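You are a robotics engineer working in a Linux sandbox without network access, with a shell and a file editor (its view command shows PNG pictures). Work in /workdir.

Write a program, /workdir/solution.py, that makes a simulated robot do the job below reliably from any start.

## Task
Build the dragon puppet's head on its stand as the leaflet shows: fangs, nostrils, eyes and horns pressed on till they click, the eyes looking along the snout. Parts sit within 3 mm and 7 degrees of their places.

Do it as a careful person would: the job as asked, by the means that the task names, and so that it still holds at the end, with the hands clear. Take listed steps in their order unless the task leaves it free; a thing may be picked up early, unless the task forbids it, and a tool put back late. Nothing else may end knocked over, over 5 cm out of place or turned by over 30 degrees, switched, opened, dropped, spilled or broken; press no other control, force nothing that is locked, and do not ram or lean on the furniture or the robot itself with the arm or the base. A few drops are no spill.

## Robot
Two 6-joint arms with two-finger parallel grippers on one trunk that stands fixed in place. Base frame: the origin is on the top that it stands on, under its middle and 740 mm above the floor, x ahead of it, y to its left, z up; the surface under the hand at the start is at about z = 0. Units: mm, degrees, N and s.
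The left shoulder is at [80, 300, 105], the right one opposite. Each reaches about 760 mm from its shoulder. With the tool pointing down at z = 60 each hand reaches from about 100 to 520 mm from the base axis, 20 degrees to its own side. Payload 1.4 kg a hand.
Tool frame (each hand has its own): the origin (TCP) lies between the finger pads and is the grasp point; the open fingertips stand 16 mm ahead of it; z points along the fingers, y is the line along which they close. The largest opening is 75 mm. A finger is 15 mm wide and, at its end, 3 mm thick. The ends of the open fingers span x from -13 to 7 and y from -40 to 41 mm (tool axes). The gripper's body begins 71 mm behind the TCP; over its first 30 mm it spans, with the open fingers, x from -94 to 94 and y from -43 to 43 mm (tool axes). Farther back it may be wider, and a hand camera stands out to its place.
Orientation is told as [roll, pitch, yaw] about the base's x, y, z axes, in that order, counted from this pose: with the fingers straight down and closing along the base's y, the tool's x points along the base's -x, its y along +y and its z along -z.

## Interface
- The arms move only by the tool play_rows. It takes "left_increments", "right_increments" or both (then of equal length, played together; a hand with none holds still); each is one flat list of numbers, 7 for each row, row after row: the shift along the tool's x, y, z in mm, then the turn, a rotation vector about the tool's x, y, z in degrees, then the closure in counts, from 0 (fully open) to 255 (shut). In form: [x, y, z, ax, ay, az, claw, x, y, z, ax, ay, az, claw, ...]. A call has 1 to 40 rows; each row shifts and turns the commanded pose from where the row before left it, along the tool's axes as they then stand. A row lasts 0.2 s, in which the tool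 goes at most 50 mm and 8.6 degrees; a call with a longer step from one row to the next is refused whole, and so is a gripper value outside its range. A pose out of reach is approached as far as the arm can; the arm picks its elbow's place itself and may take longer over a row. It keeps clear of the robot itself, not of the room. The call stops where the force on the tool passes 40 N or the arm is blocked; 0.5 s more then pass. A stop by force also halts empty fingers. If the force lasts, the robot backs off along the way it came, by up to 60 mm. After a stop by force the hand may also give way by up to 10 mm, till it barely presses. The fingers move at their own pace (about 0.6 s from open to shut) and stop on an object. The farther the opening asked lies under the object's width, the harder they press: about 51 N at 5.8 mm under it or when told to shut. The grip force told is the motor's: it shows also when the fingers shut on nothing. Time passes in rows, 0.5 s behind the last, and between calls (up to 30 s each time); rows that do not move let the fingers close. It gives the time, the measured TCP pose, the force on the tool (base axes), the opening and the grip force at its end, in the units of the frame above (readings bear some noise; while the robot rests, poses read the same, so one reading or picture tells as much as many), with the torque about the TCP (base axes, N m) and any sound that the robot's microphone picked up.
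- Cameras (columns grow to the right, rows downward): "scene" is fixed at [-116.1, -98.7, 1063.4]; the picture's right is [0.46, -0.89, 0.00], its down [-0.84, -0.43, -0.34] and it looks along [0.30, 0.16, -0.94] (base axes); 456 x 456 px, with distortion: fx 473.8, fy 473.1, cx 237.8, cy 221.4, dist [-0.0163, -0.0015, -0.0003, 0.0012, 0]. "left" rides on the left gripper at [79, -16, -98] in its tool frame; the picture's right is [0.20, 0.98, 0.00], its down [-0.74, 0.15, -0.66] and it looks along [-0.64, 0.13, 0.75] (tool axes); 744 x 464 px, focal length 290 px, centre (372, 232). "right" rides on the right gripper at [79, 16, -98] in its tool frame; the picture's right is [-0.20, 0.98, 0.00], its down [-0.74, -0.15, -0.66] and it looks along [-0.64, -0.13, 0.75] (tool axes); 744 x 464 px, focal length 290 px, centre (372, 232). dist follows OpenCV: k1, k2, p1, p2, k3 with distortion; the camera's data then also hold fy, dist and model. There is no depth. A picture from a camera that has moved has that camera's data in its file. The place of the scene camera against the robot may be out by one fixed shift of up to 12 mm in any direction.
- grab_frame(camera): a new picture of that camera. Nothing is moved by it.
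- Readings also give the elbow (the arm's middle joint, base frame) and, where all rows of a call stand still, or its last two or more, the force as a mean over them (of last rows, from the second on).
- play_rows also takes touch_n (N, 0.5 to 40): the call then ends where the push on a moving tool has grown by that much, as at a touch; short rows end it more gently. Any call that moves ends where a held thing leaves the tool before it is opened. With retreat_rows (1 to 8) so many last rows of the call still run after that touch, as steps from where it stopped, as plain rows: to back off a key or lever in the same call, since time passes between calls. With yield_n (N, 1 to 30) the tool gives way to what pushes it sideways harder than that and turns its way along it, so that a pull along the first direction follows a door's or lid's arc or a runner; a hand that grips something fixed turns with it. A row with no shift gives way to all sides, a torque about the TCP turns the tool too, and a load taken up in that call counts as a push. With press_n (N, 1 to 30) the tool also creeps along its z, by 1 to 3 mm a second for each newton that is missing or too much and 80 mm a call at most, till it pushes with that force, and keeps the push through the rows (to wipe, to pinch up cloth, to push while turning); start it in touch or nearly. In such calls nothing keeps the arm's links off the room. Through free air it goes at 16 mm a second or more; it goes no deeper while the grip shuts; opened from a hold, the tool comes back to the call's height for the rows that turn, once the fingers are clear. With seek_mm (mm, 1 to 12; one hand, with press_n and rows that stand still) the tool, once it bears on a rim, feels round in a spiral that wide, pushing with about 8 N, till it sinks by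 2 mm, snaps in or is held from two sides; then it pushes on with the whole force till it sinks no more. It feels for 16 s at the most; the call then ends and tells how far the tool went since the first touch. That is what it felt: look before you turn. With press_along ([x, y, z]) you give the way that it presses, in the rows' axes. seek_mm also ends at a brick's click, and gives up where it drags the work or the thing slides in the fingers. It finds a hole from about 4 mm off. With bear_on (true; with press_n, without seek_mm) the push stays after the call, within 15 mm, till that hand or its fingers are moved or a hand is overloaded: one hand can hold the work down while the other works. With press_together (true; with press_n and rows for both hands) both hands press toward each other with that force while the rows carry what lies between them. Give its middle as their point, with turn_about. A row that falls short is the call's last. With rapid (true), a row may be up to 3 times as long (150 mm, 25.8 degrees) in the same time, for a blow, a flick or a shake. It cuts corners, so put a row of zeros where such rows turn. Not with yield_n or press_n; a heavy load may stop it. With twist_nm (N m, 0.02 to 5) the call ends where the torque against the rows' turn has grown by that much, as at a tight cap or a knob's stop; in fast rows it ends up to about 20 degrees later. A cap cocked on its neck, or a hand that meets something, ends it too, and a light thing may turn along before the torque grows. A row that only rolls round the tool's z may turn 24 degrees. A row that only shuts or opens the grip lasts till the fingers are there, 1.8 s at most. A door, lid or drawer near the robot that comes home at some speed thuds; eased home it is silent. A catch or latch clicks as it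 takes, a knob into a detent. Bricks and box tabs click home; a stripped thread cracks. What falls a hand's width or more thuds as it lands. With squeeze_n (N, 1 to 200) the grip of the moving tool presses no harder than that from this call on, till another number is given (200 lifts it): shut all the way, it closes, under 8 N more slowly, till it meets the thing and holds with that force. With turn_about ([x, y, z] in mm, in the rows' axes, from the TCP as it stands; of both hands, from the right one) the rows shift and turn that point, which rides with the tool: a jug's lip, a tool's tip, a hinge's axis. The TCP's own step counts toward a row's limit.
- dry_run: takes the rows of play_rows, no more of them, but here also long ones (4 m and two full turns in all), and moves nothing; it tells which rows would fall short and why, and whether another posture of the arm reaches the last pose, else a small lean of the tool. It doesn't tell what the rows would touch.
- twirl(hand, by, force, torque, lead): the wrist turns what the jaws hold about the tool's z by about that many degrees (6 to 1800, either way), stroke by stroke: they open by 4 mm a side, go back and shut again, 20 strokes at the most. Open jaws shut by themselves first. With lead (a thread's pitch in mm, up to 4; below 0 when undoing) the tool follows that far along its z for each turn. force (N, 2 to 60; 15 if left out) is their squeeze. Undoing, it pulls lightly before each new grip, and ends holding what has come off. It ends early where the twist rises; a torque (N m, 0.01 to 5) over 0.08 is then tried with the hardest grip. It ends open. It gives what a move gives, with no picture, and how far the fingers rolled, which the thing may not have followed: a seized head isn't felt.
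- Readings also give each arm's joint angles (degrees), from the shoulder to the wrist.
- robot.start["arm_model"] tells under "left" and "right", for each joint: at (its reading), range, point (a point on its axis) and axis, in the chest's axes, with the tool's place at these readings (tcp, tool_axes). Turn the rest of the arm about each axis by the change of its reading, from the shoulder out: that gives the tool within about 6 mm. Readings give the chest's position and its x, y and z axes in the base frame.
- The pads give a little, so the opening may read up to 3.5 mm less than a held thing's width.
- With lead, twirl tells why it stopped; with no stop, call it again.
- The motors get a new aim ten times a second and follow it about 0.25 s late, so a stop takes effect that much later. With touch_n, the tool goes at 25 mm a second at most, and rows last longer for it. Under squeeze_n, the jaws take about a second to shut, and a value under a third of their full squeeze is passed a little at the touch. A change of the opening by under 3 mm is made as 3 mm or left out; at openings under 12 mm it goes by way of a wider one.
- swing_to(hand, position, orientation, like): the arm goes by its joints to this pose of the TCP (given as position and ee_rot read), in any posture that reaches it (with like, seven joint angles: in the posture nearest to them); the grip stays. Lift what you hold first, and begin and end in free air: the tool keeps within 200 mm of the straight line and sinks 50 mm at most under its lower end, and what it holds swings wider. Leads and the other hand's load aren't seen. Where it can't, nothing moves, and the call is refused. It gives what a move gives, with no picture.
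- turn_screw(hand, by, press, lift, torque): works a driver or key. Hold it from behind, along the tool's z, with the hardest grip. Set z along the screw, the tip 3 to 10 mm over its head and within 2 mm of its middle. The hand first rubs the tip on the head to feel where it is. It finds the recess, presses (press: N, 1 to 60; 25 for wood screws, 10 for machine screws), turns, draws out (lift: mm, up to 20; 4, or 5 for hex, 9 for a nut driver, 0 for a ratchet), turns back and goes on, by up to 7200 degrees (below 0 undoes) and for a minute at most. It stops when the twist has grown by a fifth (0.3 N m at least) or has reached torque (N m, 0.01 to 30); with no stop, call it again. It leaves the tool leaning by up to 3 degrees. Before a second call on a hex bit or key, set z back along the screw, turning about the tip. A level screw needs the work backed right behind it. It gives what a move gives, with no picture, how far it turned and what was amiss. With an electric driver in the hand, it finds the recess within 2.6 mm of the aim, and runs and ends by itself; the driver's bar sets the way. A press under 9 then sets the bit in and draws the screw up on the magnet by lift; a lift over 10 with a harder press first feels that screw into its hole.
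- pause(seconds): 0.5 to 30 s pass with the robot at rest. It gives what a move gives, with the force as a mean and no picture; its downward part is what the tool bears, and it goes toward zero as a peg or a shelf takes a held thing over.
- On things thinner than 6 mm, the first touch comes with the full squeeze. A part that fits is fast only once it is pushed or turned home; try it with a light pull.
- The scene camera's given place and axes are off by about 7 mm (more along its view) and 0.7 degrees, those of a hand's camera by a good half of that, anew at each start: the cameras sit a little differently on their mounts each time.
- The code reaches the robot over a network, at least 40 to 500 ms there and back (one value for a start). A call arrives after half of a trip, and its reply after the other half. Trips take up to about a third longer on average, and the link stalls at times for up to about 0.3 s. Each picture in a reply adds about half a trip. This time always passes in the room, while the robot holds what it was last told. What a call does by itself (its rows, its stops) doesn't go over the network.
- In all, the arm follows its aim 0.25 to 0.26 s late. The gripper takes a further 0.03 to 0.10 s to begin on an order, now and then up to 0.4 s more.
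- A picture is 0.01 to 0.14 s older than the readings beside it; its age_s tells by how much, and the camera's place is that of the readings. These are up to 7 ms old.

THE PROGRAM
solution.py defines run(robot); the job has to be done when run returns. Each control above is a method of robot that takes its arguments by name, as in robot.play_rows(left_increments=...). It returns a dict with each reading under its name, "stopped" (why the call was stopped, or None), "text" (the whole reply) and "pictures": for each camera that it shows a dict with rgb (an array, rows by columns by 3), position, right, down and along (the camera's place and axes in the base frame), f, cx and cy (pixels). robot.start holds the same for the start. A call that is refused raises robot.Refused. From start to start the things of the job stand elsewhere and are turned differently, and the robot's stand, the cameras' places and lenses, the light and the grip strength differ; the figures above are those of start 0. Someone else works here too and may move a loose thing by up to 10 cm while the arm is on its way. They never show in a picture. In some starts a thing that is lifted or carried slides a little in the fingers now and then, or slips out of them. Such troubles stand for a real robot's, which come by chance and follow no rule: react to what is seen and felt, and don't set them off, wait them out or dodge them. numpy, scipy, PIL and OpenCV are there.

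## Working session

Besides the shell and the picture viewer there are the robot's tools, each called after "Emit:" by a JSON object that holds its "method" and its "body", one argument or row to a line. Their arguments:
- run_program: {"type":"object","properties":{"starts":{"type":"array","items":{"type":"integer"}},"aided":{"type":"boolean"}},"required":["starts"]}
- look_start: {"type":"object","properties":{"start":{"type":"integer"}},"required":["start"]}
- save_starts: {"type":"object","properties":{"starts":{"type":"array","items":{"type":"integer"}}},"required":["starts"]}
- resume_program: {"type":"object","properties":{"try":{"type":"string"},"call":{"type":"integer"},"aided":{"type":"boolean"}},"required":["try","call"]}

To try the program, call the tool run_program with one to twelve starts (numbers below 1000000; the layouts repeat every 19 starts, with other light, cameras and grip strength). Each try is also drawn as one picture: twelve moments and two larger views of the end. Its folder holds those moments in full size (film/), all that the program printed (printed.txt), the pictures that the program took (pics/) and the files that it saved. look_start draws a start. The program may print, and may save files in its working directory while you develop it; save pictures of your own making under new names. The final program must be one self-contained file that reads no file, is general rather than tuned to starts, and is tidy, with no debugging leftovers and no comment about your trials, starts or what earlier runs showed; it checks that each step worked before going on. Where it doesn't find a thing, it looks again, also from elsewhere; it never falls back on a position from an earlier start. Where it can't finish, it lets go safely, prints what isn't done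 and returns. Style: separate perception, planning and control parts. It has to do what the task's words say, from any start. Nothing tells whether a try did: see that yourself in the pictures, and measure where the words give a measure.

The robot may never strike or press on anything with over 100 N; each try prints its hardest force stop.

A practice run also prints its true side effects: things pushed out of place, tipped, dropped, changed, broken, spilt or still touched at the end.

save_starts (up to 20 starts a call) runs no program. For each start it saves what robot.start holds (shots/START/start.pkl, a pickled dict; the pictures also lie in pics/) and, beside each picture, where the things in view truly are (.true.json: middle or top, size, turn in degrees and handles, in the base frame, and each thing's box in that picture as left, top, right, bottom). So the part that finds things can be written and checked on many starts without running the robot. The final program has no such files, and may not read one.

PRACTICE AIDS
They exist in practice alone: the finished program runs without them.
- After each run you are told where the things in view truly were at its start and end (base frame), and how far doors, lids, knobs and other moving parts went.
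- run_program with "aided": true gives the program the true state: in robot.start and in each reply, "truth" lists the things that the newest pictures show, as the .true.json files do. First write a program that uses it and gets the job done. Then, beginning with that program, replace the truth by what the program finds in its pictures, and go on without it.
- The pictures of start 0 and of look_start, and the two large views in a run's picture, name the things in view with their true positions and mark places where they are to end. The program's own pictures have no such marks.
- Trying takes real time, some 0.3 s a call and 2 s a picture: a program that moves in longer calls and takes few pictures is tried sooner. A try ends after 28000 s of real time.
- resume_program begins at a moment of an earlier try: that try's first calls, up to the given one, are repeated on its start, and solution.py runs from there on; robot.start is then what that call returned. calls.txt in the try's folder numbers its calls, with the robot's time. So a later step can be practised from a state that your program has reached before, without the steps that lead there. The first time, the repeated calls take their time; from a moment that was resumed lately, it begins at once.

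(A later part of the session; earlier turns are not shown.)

```bash
cd /workdir && cat tmp/o1.txt; wc -l src/*.py; cat build.sh; cat tail_b.py
```

```text
027_start33 fan91 fan84 fan81 eye65 fan61 eye55 {}
027_start30 fan79 fan77 fan77 eye69 fan68 eye63 fri34[468,-192] {}
027_start22 fan77 fan70 fan62 eye56 fan56 fri52 nos46[135,-237] eye45[131,-182] {}
027_start28 rac55 fan83 fan76 fan74 fan64 eye62 nos50 eye42[143,-186] {'frill': 1}
027_start24 sku54 fan86 fan83 fan78 fan64 eye63 eye43[123,-112] {'frill': 1}
   226 src/a_geometry.py
   149 src/b_solids.py
   251 src/c_kit.py
   407 src/d_fitting.py
   244 src/d_search.py
   442 src/e_world.py
   298 src/f_space.py
   438 src/g_grasping.py
   163 src/h_control.py
   563 src/i_job.py
  3181 total
#!/bin/sh
# usage: build.sh [tail [checkpoint.bin]]
if [ -z "$1" ]; then cat src/*.py > solution.py; else cat src/*.py devlog.py $1 > solution.py; fi
if [ -n "$2" ]; then echo "STATE='$(base64 -w0 $2)'" >> solution.py; fi
python3 -m py_compile solution.py
import builtins,time
_T0=time.time(); _LIMIT=85*60; _F=[None]; _EV=[]
def print(*a,**k):
    if _F[0] is None: _F[0]=open('trace.txt','a')
    builtins.print(*a,**k,file=_F[0],flush=True)
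def _wrap(cls,name,after=None,before=None):
    f=getattr(cls,name)
    def g(s,*a,**k):
        if before: before(s,*a)
        r=f(s,*a,**k)
        if after: after(s,r,*a)
        return r
    setattr(cls,name,g)
_B=[None]; _P=[]
def _show(f,tag):
    o=f.offset(); say(f.hands,' ',tag,o[:3,3].round(1),turn_vector(o).round(1),'F',f.arm.force.round(),f.hands.rig.sounds or '')
def _plan(s,c,*a): say(_B[0],s.kind,c.side,c.to,round(c.cost,1),'lean',round(angle_between((c.start@c.grip.tools)[:3,2],-Z)),round(angle_between((c.goal@c.grip.tools)[:3,2],-Z)),'w',c.grip.widths,c.grip.openings,'at',c.start[:3,3].round(),'to',c.goal[:3,3].round())
_wrap(Fitting,'align',lambda f,r:_show(f,'aligned')); _wrap(Fitting,'lower',lambda f,r:_show(f,'lowered')); _wrap(Fitting,'wiggle',lambda f,r,h:_show(f,'wiggled'))
_wrap(Fitting,'press',lambda f,r:(_show(f,'pressed'),print('    ',*_P),_P.clear()))
_wrap(Arm,'push',lambda s,r,*a:_P.append(f'{s.side[0]}{norm(s.force):.0f}@{forward(s.side,s.joints)[0][2,3]:.1f}'))
_wrap(CarryPlanner,'plan',_plan); _wrap(CarryPlanner,'plan_press',_plan)
_wrap(Hands,'nudge',before=lambda b,body,side,tool,shift:say(b,'NUDGE',body.kind,side,body.centre().round(),shift.round()))
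_wrap(Builder,'sweep',lambda b,r,*a:say(b,'SWEPT',len(r)))
_wrap(World,'search',lambda w,r,*a:print('  missing',dict(w.missing())))
_wrap(World,'lose',lambda w,r,*a:say(_B[0],'LOST',a[0],a[1].round()))
def _heard(s,r,*a):
    if r.get('heard') and r['heard']!='snap' or r.get('stopped'): say(_B[0],'EVENT',r.get('heard'),r.get('stopped'))
_wrap(Rig,'call',_heard)
_bs=best_start
def best_start(views,bodies,error,*a,**k):
    e=error.expected.copy(); _bs(views,bodies,error,*a,**k)
    if not np.array_equal(e,error.expected): say(_B[0],'JUMP',bodies[0].kind,len(views),(error.expected-e).round(1))
_wrap(World,'find_load',lambda w,r,side,views,anchors:anchors and say(_B[0],'  found',np.round(r,2),w.held[side].error.value.round(1)))
_wrap(Fitting,'insert',lambda f,r:_show(f,'inserted'))
_wrap(World,'forget',lambda w,r,b:say(_B[0],'FORGET',b.kind))
def _index(seat): return [i for i,s in enumerate(SEATS) if s is seat][0]
def _before(b,seat):
    checkpoint(b,f's{_index(seat)}')
    if time.time()-_T0>_LIMIT: raise TimeoutError('dev limit')
_wrap(Builder,'advance',before=_before)
def through(b,last=99):
    _B[0]=b; w=b.world
    try:
        if w.stand is None: b.survey()
        for seat in b.undone():
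            if _index(seat)>last: return
            n=b.rig.robot.n
            try: b.mount(seat); _EV.append(f'{seat.kind[:2]}{b.rig.robot.n-n}')
            except Trouble as t:
                say(b,'GAVE UP',t); _EV.append(f'{seat.kind.upper()}!{b.rig.robot.n-n}'); b.leave()
                if seat.kind in ('jaw','skull'): return
        b.review_head(); b.leave()
    except Exception as e:
        _EV.append(repr(e)[:80]); raise
    finally: builtins.print(*_EV,f'{(time.time()-_T0)/60:.0f}min')
run=guarded(lambda b,extra:through(b))
```

```bash
cd /workdir && cat src/i_job.py
```

```text
# ======================================================================
# Control: moves that go by what the cameras see
# ======================================================================

def folded(heading):
    """The joint angles of an arm that is folded up and turned outward by some degrees."""
    return np.array([-heading, -15.0, 70.0, 70.0, 90.0, 0.0])


class Hands:
    """Both arms at work in the world."""

    def __init__(self, robot):
        self.rig, self.world = Rig(robot), World(robot.start)
        self.arms = self.rig.arms

    def other(self, arm):
        return self.arms[OTHER[arm.side]]

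    def space(self, arm, without=()):
        return self.world.space(arm.side, self.other(arm), without)

    def tool(self, arm):
        return self.world.tool(arm).pose()

    def look(self, arm):
        return self.world.hand_view(self.rig.picture(arm.side), arm, self.other(arm))

    def load(self, arm):
        held = self.world.held[arm.side]
        return load_balls(SHAPES[held.kind], held.in_hand()) if held else NO_LOAD

    @contextlib.contextmanager
    def attempt(self, arm, tool):
        """Remembers a tool pose if what is tried at it goes wrong, so that another is chosen next."""
        try:
            yield
        except Trouble:
            self.world.mishaps[arm.side].append(tool)
            raise

    def travel(self, arm, goal, room=ROOMY):
        for more in (0, 8, 14):
            with contextlib.suppress(OutOfReach):
                return arm.follow(high_path(self.space(arm), arm.joints, goal, arm.opening, self.load(arm), room + more))
        raise NoWay(f"the {arm.side} arm does not get there")

    def travel_to(self, arm, tool):
        self.travel(arm, self.world.errors[arm.side].joints_for(tool))

    def glide(self, arm, corners, within=None, step=3.0):
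        """Takes the tool in straight lines through some poses. In free air it can settle within so many mm."""
        corners = [self.tool(arm)] + corners
        path = self.world.tool(arm).readings_for(np.array([
            blend(a, b, share) for a, b in zip(corners, corners[1:])
            for share in np.linspace(0, 1, int(max(gap(a, b)[0], 3 * gap(a, b)[1]) / step) + 2)[1:]]))
        arm.glide(path, free=within is not None)
        if within:
            arm.settle(path[-1], within)

    def park(self, arm, room=ROOMY):
        """Folds an arm up, turned as far outward as there is room for."""
        options = np.array([folded(heading) for heading in range(50, -1, -10)])
        if stretch(options, arm.joints).min() > 20:
            gaps = self.space(arm).clearance(options, arm.opening, self.load(arm))
            self.travel(arm, options[np.argmax(np.minimum(gaps, 24))], room)

    def disentangle(self):
        """Parks both arms, whichever can go first. One that finds no way edges into more room."""
        for arm in 2 * list(self.arms.values()):
            try:
                self.park(arm)
            except Trouble:
                with contextlib.suppress(Trouble):
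                    arm.follow([arm.joints, way_out(self.space(arm), arm.joints, arm.opening, self.load(arm))])

    def tour(self, stops, room=ROOMY):
        """Takes a picture at each of the postures that can be got to, one arm after the other."""
        views = []
        for side, arm in self.arms.items():
            left = [joints for whose, joints in stops if whose == side]
            if left:
                self.park(self.other(arm), room)
            while left:
                with contextlib.suppress(NoWay, Blocked):
                    self.travel(arm, left.pop(int(np.argmin(stretch(np.array(left), arm.joints)))), room)
                    views.append(self.look(arm))
        if not views:
            raise Trouble("no place to look from")
        return views

    def study(self, arm, body, count, views):
        """More views of a body, from where they tell most."""
        self.park(self.other(arm))
        postures = telling_views(self.space(arm), arm.opening, body, [], self.world.things(), count, views)
        return self.tour([(arm.side, joints) for joints in postures])

    def back_out(self, arm, opening):
        """Opens the fingers and draws them back."""
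        arm.grip(opening)
        self.world.held[arm.side] = None
        arm.friction.doubt(0.5)
        self.glide(arm, [self.tool(arm) @ pose(None, -STANDOFF * Z)])

    def let_go(self, arm):
        self.back_out(arm, self.world.held[arm.side].grip.openings)

    def close_on(self, arm, body, start, grip, views):
        """Takes hold of a part as if its pose were start, looking again on the way there."""
        world, as_if = self.world, inverse(body.pose()) @ start

        def tool_at(back):
            return shifted(body.pose() @ as_if, max(world.settling(body), -0.5) * Z) @ grip.tools @ pose(None, -back * Z)

        arm.grip(grip.openings)
        backs = STANDOFF + np.arange(0, 50, 8)
        postures = world.errors[arm.side].joints_for(np.array([tool_at(back) for back in backs]))
        room = np.minimum(self.space(arm).clearance(postures, arm.opening), 7)
        best = np.argmax(np.where(reachable(postures, 1), room, -np.inf))
        self.travel(arm, postures[best])
        try:
            for stages, within in (((backs[best], 12), 1.0), ((12, 0), 0.5), ((0,), 0.4)):
                views = views + [self.look(arm)]
                found = world.fit(views, [body])
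                if not body.seat and gone(found, views[-1], body):
                    raise Trouble(f"the {body.kind} is no longer there")
                if len(stages) > 1 or gap(self.tool(arm), tool_at(0))[0] > 0.7:
                    self.glide(arm, [tool_at(back) for back in stages], within)
            in_hand = inverse(self.tool(arm)) @ body.pose() @ as_if
            arm.grip(0)
            if not arm.holds(grip.widths):
                raise Trouble(f"the {body.kind} is not in the grip")
        except Trouble:
            self.back_out(arm, grip.openings)
            raise
        world.take(arm.side, body, Held(body.kind, in_hand, grip))

    def set_down(self, arm, goal):
        """Puts the held part on the mat or the table."""
        world, held = self.world, self.world.held[arm.side]

        def tool_at(height):
            return shifted(goal, height * Z) @ inverse(held.in_hand())

        self.travel_to(arm, tool_at(20))
        world.fit([self.look(arm)], [])
        self.glide(arm, [tool_at(5)], 1.0)
        self.glide(arm, [tool_at(-2.5)], step=1.5)
        world.loose.append(loose_body(held.kind, fallen(held.kind, self.tool(arm) @ held.in_hand())))
        self.let_go(arm)

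    def nudge(self, body, side, tool, shift):
        """Sweeps a part along with shut fingers."""
        arm, on_part = self.arms[side], inverse(body.pose()) @ tool
        self.park(self.other(arm))
        arm.grip(0)
        self.travel_to(arm, shifted(tool, STANDOFF * Z))
        body.frame = Frame(body.pose(), Unknown([0.01] * 3 + [2.0] * 3))
        try:
            for height in (8, 0):
                self.world.fit([self.look(arm)], [body])
                self.glide(arm, [shifted(body.pose() @ on_part, height * Z)], 0.6)
            self.glide(arm, [shifted(body.pose() @ on_part, shift)], step=1.5)
            body.frame = loose_body(body.kind, shifted(body.pose(), 0.9 * shift)).frame
        finally:
            self.glide(arm, [shifted(self.tool(arm), STANDOFF * Z)])

    def observe(self, helper, part, anchors, views):
        """Takes the free hand's camera to where it tells most about the part in the other hand."""
        world, arm = self.world, self.other(helper)
        around = world.things() + arm_bodies(world.tool(arm), arm.opening) + [part]
        for joints in telling_views(self.space(helper), helper.opening, part, anchors, around, 3, views, 28):
            with contextlib.suppress(NoWay):
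                return self.travel(helper, joints)

    def hand_over(self, arm, goal, grip):
        """Holds a part out for the other hand, which takes it in the given grip."""
        world, taker = self.world, self.other(arm)
        self.travel_to(arm, goal @ inverse(world.held[arm.side].in_hand()))
        views = [self.look(arm)]
        part = views[0].loads[0]
        self.observe(taker, part, [], views)
        views.append(self.look(taker))
        world.find_load(arm.side, views, [])
        self.close_on(taker, part, part.pose(), grip, views)
        self.let_go(arm)

    @contextlib.contextmanager
    def pushing(self, arm, point, way):
        """Gives a function that sets how hard the arm pushes at a point along a way. Afterwards the push ends."""
        joints, start = arm.joints.copy(), self.tool(arm)
        on_tool = apply(inverse(start), point)

        def push(force):
            arm.push(arm.joints, pushing_aims(self.world.tool(arm).chain(), apply(self.tool(arm), on_tool), force * way))
            return (apply(self.tool(arm), on_tool) - point) @ way

        try:
            yield push
        finally:
            arm.push(joints, np.zeros(6))

    @contextlib.contextmanager
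    def bearing_on(self, arm, base, spots, way, force):
        """Pushes on one of some spots of a base with shut fingers. Spots and way are told in its axes."""
        way = base.pose()[:3, :3] @ way
        tool, spot = plan_poke(self.space(arm), apply(base.pose(), spots), way, force)
        with self.attempt(arm, tool):
            tool, spot = inverse(base.pose()) @ tool, apply(inverse(base.pose()), spot)
            arm.grip(0)
            self.travel_to(arm, shifted(base.pose() @ tool, -STANDOFF * way))
            self.world.fit([self.look(arm)], [base])
            try:
                self.glide(arm, [shifted(base.pose() @ tool, -4 * way)], 1.0)
                self.glide(arm, [shifted(base.pose() @ tool, 2 * way)], step=2)
                with self.pushing(arm, apply(base.pose(), spot), way) as push:
                    push(force)
                    yield
            finally:
                self.glide(arm, [shifted(self.tool(arm), -STANDOFF * way)])


class Fitting:
    """The putting of a held part into its seat. Its goal is one of the poses in which it is at home there."""

    def __init__(self, hands, arm, seat, goal):
        self.hands, self.world, self.arm, self.seat = hands, hands.world, arm, seat
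        self.helper, self.base, self.held = hands.other(arm), hands.world.base(seat), hands.world.held[arm.side]
        self.symmetry, self.views = inverse(goal) @ self.place(), []
        hands.rig.sounds.clear()

    def place(self):
        return self.world.seat_pose(self.seat)

    def tool_at(self, height, aside=0 * Z):
        return self.place() @ pose(None, height * Z + aside) @ inverse(self.held.in_hand() @ self.symmetry)

    def offset(self):
        """The part's pose as told from its seat."""
        return inverse(self.place()) @ self.hands.tool(self.arm) @ self.held.in_hand() @ self.symmetry

    def height(self):
        return self.offset()[2, 3]

    def clicked(self):
        return "snap" in self.hands.rig.sounds

    def engaged(self):
        """Whether the part is so far in that it stays when it is let go."""
        return self.clicked() or -3.5 < self.height() < min(self.seat.depth - 1.5, 8) and norm(self.offset()[:2, 3]) < 3.5

    def look(self, *arms):
        views = [self.hands.look(arm) for arm in arms]
        for view in views:
            view.focus = self.world.focus_on(self.seat)
        return views

    def approach(self):
        """Brings the part over its seat, and the other hand's camera to where it sees both."""
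        hands, world = self.hands, self.world
        hands.travel_to(self.arm, self.tool_at(self.seat.depth + APPROACH))
        self.views = self.look(self.arm)
        world.fit(self.views, [self.base], WIDE_SEARCH, loads=False)
        for _ in range(3):
            hands.observe(self.helper, self.views[0].loads[0], [self.base], self.views)
            self.views += self.look(self.helper)
            if world.find_load(self.arm.side, self.views, [self.base])[-1] > 0.12:
                return

    def align(self):
        """Brings the part just over its seat, watched by both hands' cameras."""
        if self.height() < self.seat.depth + HOVER:
            self.withdraw()
        for _ in range(4):
            self.hands.glide(self.arm, [self.tool_at(self.seat.depth + HOVER)], 0.45)
            self.world.fit(self.views + self.look(self.arm, self.helper), [self.base], (4, 2.5, 2))
            if norm(self.offset()[:2, 3]) < 0.7 and norm(turn_vector(self.offset())) < 1.2:
                break

    def has_room(self):
        """Whether the hand can go down with the part, as that now lies in it."""
        joints = self.world.errors[self.arm.side].joints_for(self.tool_at(2.0))
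        return reachable(joints, -1) and self.hands.space(self.arm).clearance(joints, self.arm.opening)[0] > -1.5

    def wiggle(self, height):
        """Rubs the part round about on what it has caught on."""
        turns = np.linspace(0, 4, 33)
        spiral = level(np.c_[np.cos(2 * math.pi * turns), np.sin(2 * math.pi * turns)] * (1 + 0.8 * turns[:, None]), 0.0)
        self.hands.glide(self.arm, [self.tool_at(height, aside) for aside in [*spiral, 0 * Z]])

    def lower(self):
        """Lowers the part into its seat as far as it goes with a light push."""
        caught_at = np.inf
        while True:
            before = min(self.height(), self.seat.depth)
            aim = before - 6 if before > 7.5 else -2
            self.hands.glide(self.arm, [self.tool_at(aim)], step=2)
            if self.height() > max(before - 2, 3.2):
                if self.height() > caught_at - 2:
                    return
                caught_at = self.height()
                self.wiggle(caught_at - 5)
            elif aim == -2:
                return

    def withdraw(self):
        self.hands.glide(self.arm, [self.tool_at(self.seat.depth + APPROACH, self.offset()[:3, 3] * [1, 1, 0])])

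    def insert(self):
        """Gets the part onto its pegs or into its hole, looking after each try how far it has got."""
        try:
            for _ in range(3):
                if self.height() > self.seat.depth - 1.5 or norm(self.offset()[:2, 3]) > 3.5:
                    self.align()
                if not self.has_room():
                    raise Trouble(f"there is no room for the hand with the {self.seat.kind}")
                self.lower()
                self.views = self.look(self.arm, self.helper)
                found = self.world.fit(self.views, [self.base], (4, 2.5, 2))
                if not self.engaged() or agreement([o for o in found if o.body in o.view.loads]) < 0.15:
                    self.world.find_load(self.arm.side, self.views, [self.base])
                if self.engaged():
                    return
            raise Trouble(f"the {self.seat.kind} does not go in")
        except Trouble:
            self.withdraw()
            raise

    def press(self):
        """Presses the part home, harder and harder, while the other hand keeps the head from tipping."""
        hands, place, to_go = self.hands, self.place(), max(self.height(), 0)
        with contextlib.ExitStack() as stack:
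            spots = self.world.holding_spots(self.seat)
            with contextlib.suppress(() if self.seat.clicks else NoWay):
                if len(spots):
                    stack.enter_context(hands.bearing_on(self.helper, self.base, spots, -Z, HOLD_DOWN))
            point = apply(hands.tool(self.arm) @ self.held.in_hand(), self.held.pivot)
            push = stack.enter_context(hands.pushing(self.arm, point, -place[:3, 2]))
            for force in (7, 12, 17, 22, 27, 31, 34) if self.seat.clicks else (6, 10, 14, 18):
                sunk = push(force) - to_go
                if self.clicked() or sunk > (3 + 0.7 * force if self.seat.clicks else 0.25 * force):
                    break


# ======================================================================
# The job
# ======================================================================

class Builder(Hands):
    """Puts the head together, step by step."""

    def sweep(self, cells, distances, times, most, obstacles=()):
        """Views that show each of the cells several times."""
        for arm in self.arms.values():
            self.park(arm, 22)
        spaces = {side: self.space(arm) for side, arm in self.arms.items()}
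        return self.tour(covering_views(spaces, cells.reshape(-1, 3), distances, times, most, 26, obstacles), 22)

    def comb(self, cells, distances, times, most):
        """Looks for the missing parts among the cells that a function gives for a spacing."""
        world = self.world
        world.search(self.sweep(world.open_cells(cells(25)), distances, times, most, world.things()), cells(4))

    def survey(self):
        world = self.world
        try:
            world.place_mat([world.scene_view(self.rig.robot.start["pictures"]["scene"])])
        except Trouble:
            for arm in self.arms.values():
                self.travel(arm, folded(0))
            world.place_mat([world.scene_view(self.rig.picture("scene")), *map(self.look, self.arms.values())])
        world.take_in(self.sweep(world.cells(-250, 190, -540, 541, 35), (230, 330), 4, 22))
        if world.missing():
            self.comb(world.on_table, (190, 300), 3, 24)

    def seek(self, kind):
        """Looks for a kind where a part was last seen or lost, and then on the head, the table and the stand's foot."""
        world = self.world
        while world.trails and not world.lying(kind):
            self.comb(functools.partial(world.round_about, world.trails.pop()), (170, 260), 4, 7)
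        for distances in ((190, 300), (160, 240), (220, 330)):
            if world.built and not world.lying(kind):
                self.comb(functools.partial(world.over_stand, 200.0), (140, 220), 4, 6)
            if not world.lying(kind):
                self.comb(world.on_table, distances, 3, 28)
            if world.built and not world.lying(kind):
                self.comb(functools.partial(world.over_stand, 24.0), (140, 220), 4, 6)
            if not world.lying(kind):
                world.mirages.clear()
        if not world.lying(kind):
            raise NotFound(f"no {kind} is in sight")

    def inspect(self, arm, body):
        """Looks at a loose part from near by. Gives the part as found anew, and the views."""
        views = []
        for count in (3, 2, 2):
            views += self.study(arm, body, count, views)
            body = self.world.review(body, views)
            if body.sure:
                break
        return body, views

    def fetch(self, seat):
        """Picks up a part for a seat."""
        world = self.world
        self.seek(seat.kind)
        cost, side, body = min(((*CarryPlanner(world, seat, body).outlook(), body) for body in world.lying(seat.kind)),
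                               key=lambda option: option[0])
        body, views = self.inspect(self.arms[side], body)
        if body.kind != seat.kind:
            return
        planner = CarryPlanner(world, seat, body)
        try:
            carry = planner.plan()
        except NoGrip:
            return self.nudge(body, *planner.plan_nudge())
        arm = self.arms[carry.side]
        body.frame = loose_body(body.kind, body.pose(), 5.0, 3.0).frame
        self.park(self.other(arm))
        with self.attempt(arm, carry.start @ carry.grip.tools):
            self.close_on(arm, body, carry.start, carry.grip, views)
        world.held[arm.side].carry = carry
        self.glide(arm, [shifted(self.tool(arm), 22 * Z)])
        arm.friction.doubt(0.5)

    def deliver(self, arm, seat):
        """Takes the held part to its seat, or to where it can be gripped better."""
        world, held = self.world, self.world.held[arm.side]
        before = held.in_hand()
        world.find_load(arm.side, [self.look(arm)], [])
        if not held.carry or (np.array(gap(before, held.in_hand())) > 4).any():
            held.carry = CarryPlanner(world, seat, side=arm.side).plan()
        carry, held.carry, held.tries = held.carry, None, held.tries + 1
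        self.park(self.other(arm))
        with self.attempt(arm, carry.goal @ inverse(held.in_hand())):
            if carry.to == "ground":
                return self.set_down(arm, carry.goal)
            if carry.to == "hand":
                return self.hand_over(arm, carry.goal, carry.onward)
            fitting = Fitting(self, arm, seat, carry.goal)
            fitting.approach()
            fitting.insert()
        self.finish(fitting, leverage(world.tool(arm).chain(), fitting.place()) < 0.55)

    def regrip(self, body):
        """Takes hold of a part that sits on its seat, to press it home."""
        world, seat = self.world, body.seat
        carry = CarryPlanner(world, seat, body).plan_press()
        arm = self.arms[carry.side]
        body.frame = loose_body(body.kind, carry.start, 1.0, 1.5).frame
        self.park(self.other(arm))
        try:
            with self.attempt(arm, carry.start @ carry.grip.tools):
                self.close_on(arm, body, carry.start, carry.grip, [])
        except Trouble:
            self.verify(arm, body)
            raise
        self.finish(Fitting(self, arm, seat, carry.goal), True)

    def finish(self, fitting, suited):
        """Presses a part home if it needs that and the grip is suited, lets go of it and looks how it sits."""
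        world, seat, arm = self.world, fitting.seat, fitting.arm
        try:
            if fitting.height() > 8:
                fitting.lower()
            if suited and fitting.engaged() and (not fitting.clicked() if seat.clicks else fitting.height() > 1.2):
                world.mishaps[arm.side].append(self.tool(arm))
                fitting.press()
        finally:
            body = world.set_on(seat)
            self.let_go(arm)
            body.home = fitting.clicked()
        if not world.check(body, [self.look(arm), self.look(fitting.helper)]) and not body.home:
            self.verify(arm, body)

    def verify(self, arm, body):
        """Looks closely at a part on the head. If it is not there, it is wanted again."""
        views = []
        for _ in range(2):
            body.frame = self.world.seated(body.seat, 1.0, 1.0)
            views += self.study(arm, body, 2, views)
            if self.world.check(body, views):
                return
        self.world.forget(body)

    def advance(self, seat):
        """Does the next thing that a seat needs."""
        holders = [arm for arm in self.arms.values() if self.world.held[arm.side]]
        if holders:
            self.deliver(holders[0], seat)
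        elif self.world.on_seat(seat):
            self.regrip(self.world.on_seat(seat))
        else:
            self.fetch(seat)

    def notice_losses(self):
        for side, arm in self.arms.items():
            held = self.world.held[side]
            if held and not arm.holds(held.grip.widths):
                self.world.lose(side, self.tool(arm)[:3, 3])
                arm.grip(held.grip.openings)

    def mount(self, seat):
        self.world.mishaps.clear()
        for _ in range(16):
            try:
                self.notice_losses()
                self.advance(seat)
            except NotFound:
                raise
            except Trouble as trouble:
                print(f"{seat.kind}: {trouble}")
                if isinstance(trouble, (NoWay, OutOfReach)):
                    self.disentangle()
            if self.world.on_seat(seat) and self.world.on_seat(seat).home:
                return
        raise Trouble(f"the {seat.kind} is not in place")

    def review_head(self):
        """Looks at the head from all round, and closely at parts that may have left their places."""
        world = self.world
        views = self.sweep(np.array([body.centre() for body in world.built]), (150, 230), 3, 6)
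        for body in world.doubtful(views):
            if not (world.check(body, views) and body.home):
                self.verify(min(self.arms.values(), key=lambda arm: norm(arm_base(arm.side) - body.centre())), body)

    def leave(self):
        """Puts down what the hands still hold and takes them clear of the work."""
        for arm in self.arms.values():
            held = self.world.held[arm.side]
            for _ in range(3):
                with contextlib.suppress(Trouble):
                    self.notice_losses()
                    if self.world.held[arm.side]:
                        seat = next(seat for seat in SEATS if seat.kind == held.kind)
                        self.set_down(arm, CarryPlanner(self.world, seat, side=arm.side).plan_release().goal)
                    self.park(arm)
                    break

    def undone(self):
        return [seat for seat in SEATS if not (self.world.on_seat(seat) and self.world.on_seat(seat).home)]

    def build(self):
        self.survey()
        for _ in range(3):
            for seat in self.undone():
                self.mount(seat)
            self.review_head()
            if not self.undone():
                return


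def run(robot):
    builder = Builder(robot)
    try:
        builder.build()
    except Trouble as trouble:
        print(f"Giving up: {trouble}.")
    builder.leave()
    undone = ", ".join(seat.kind for seat in builder.undone())
    print(f"Not done: {undone}." if undone else "The head is built.")
```

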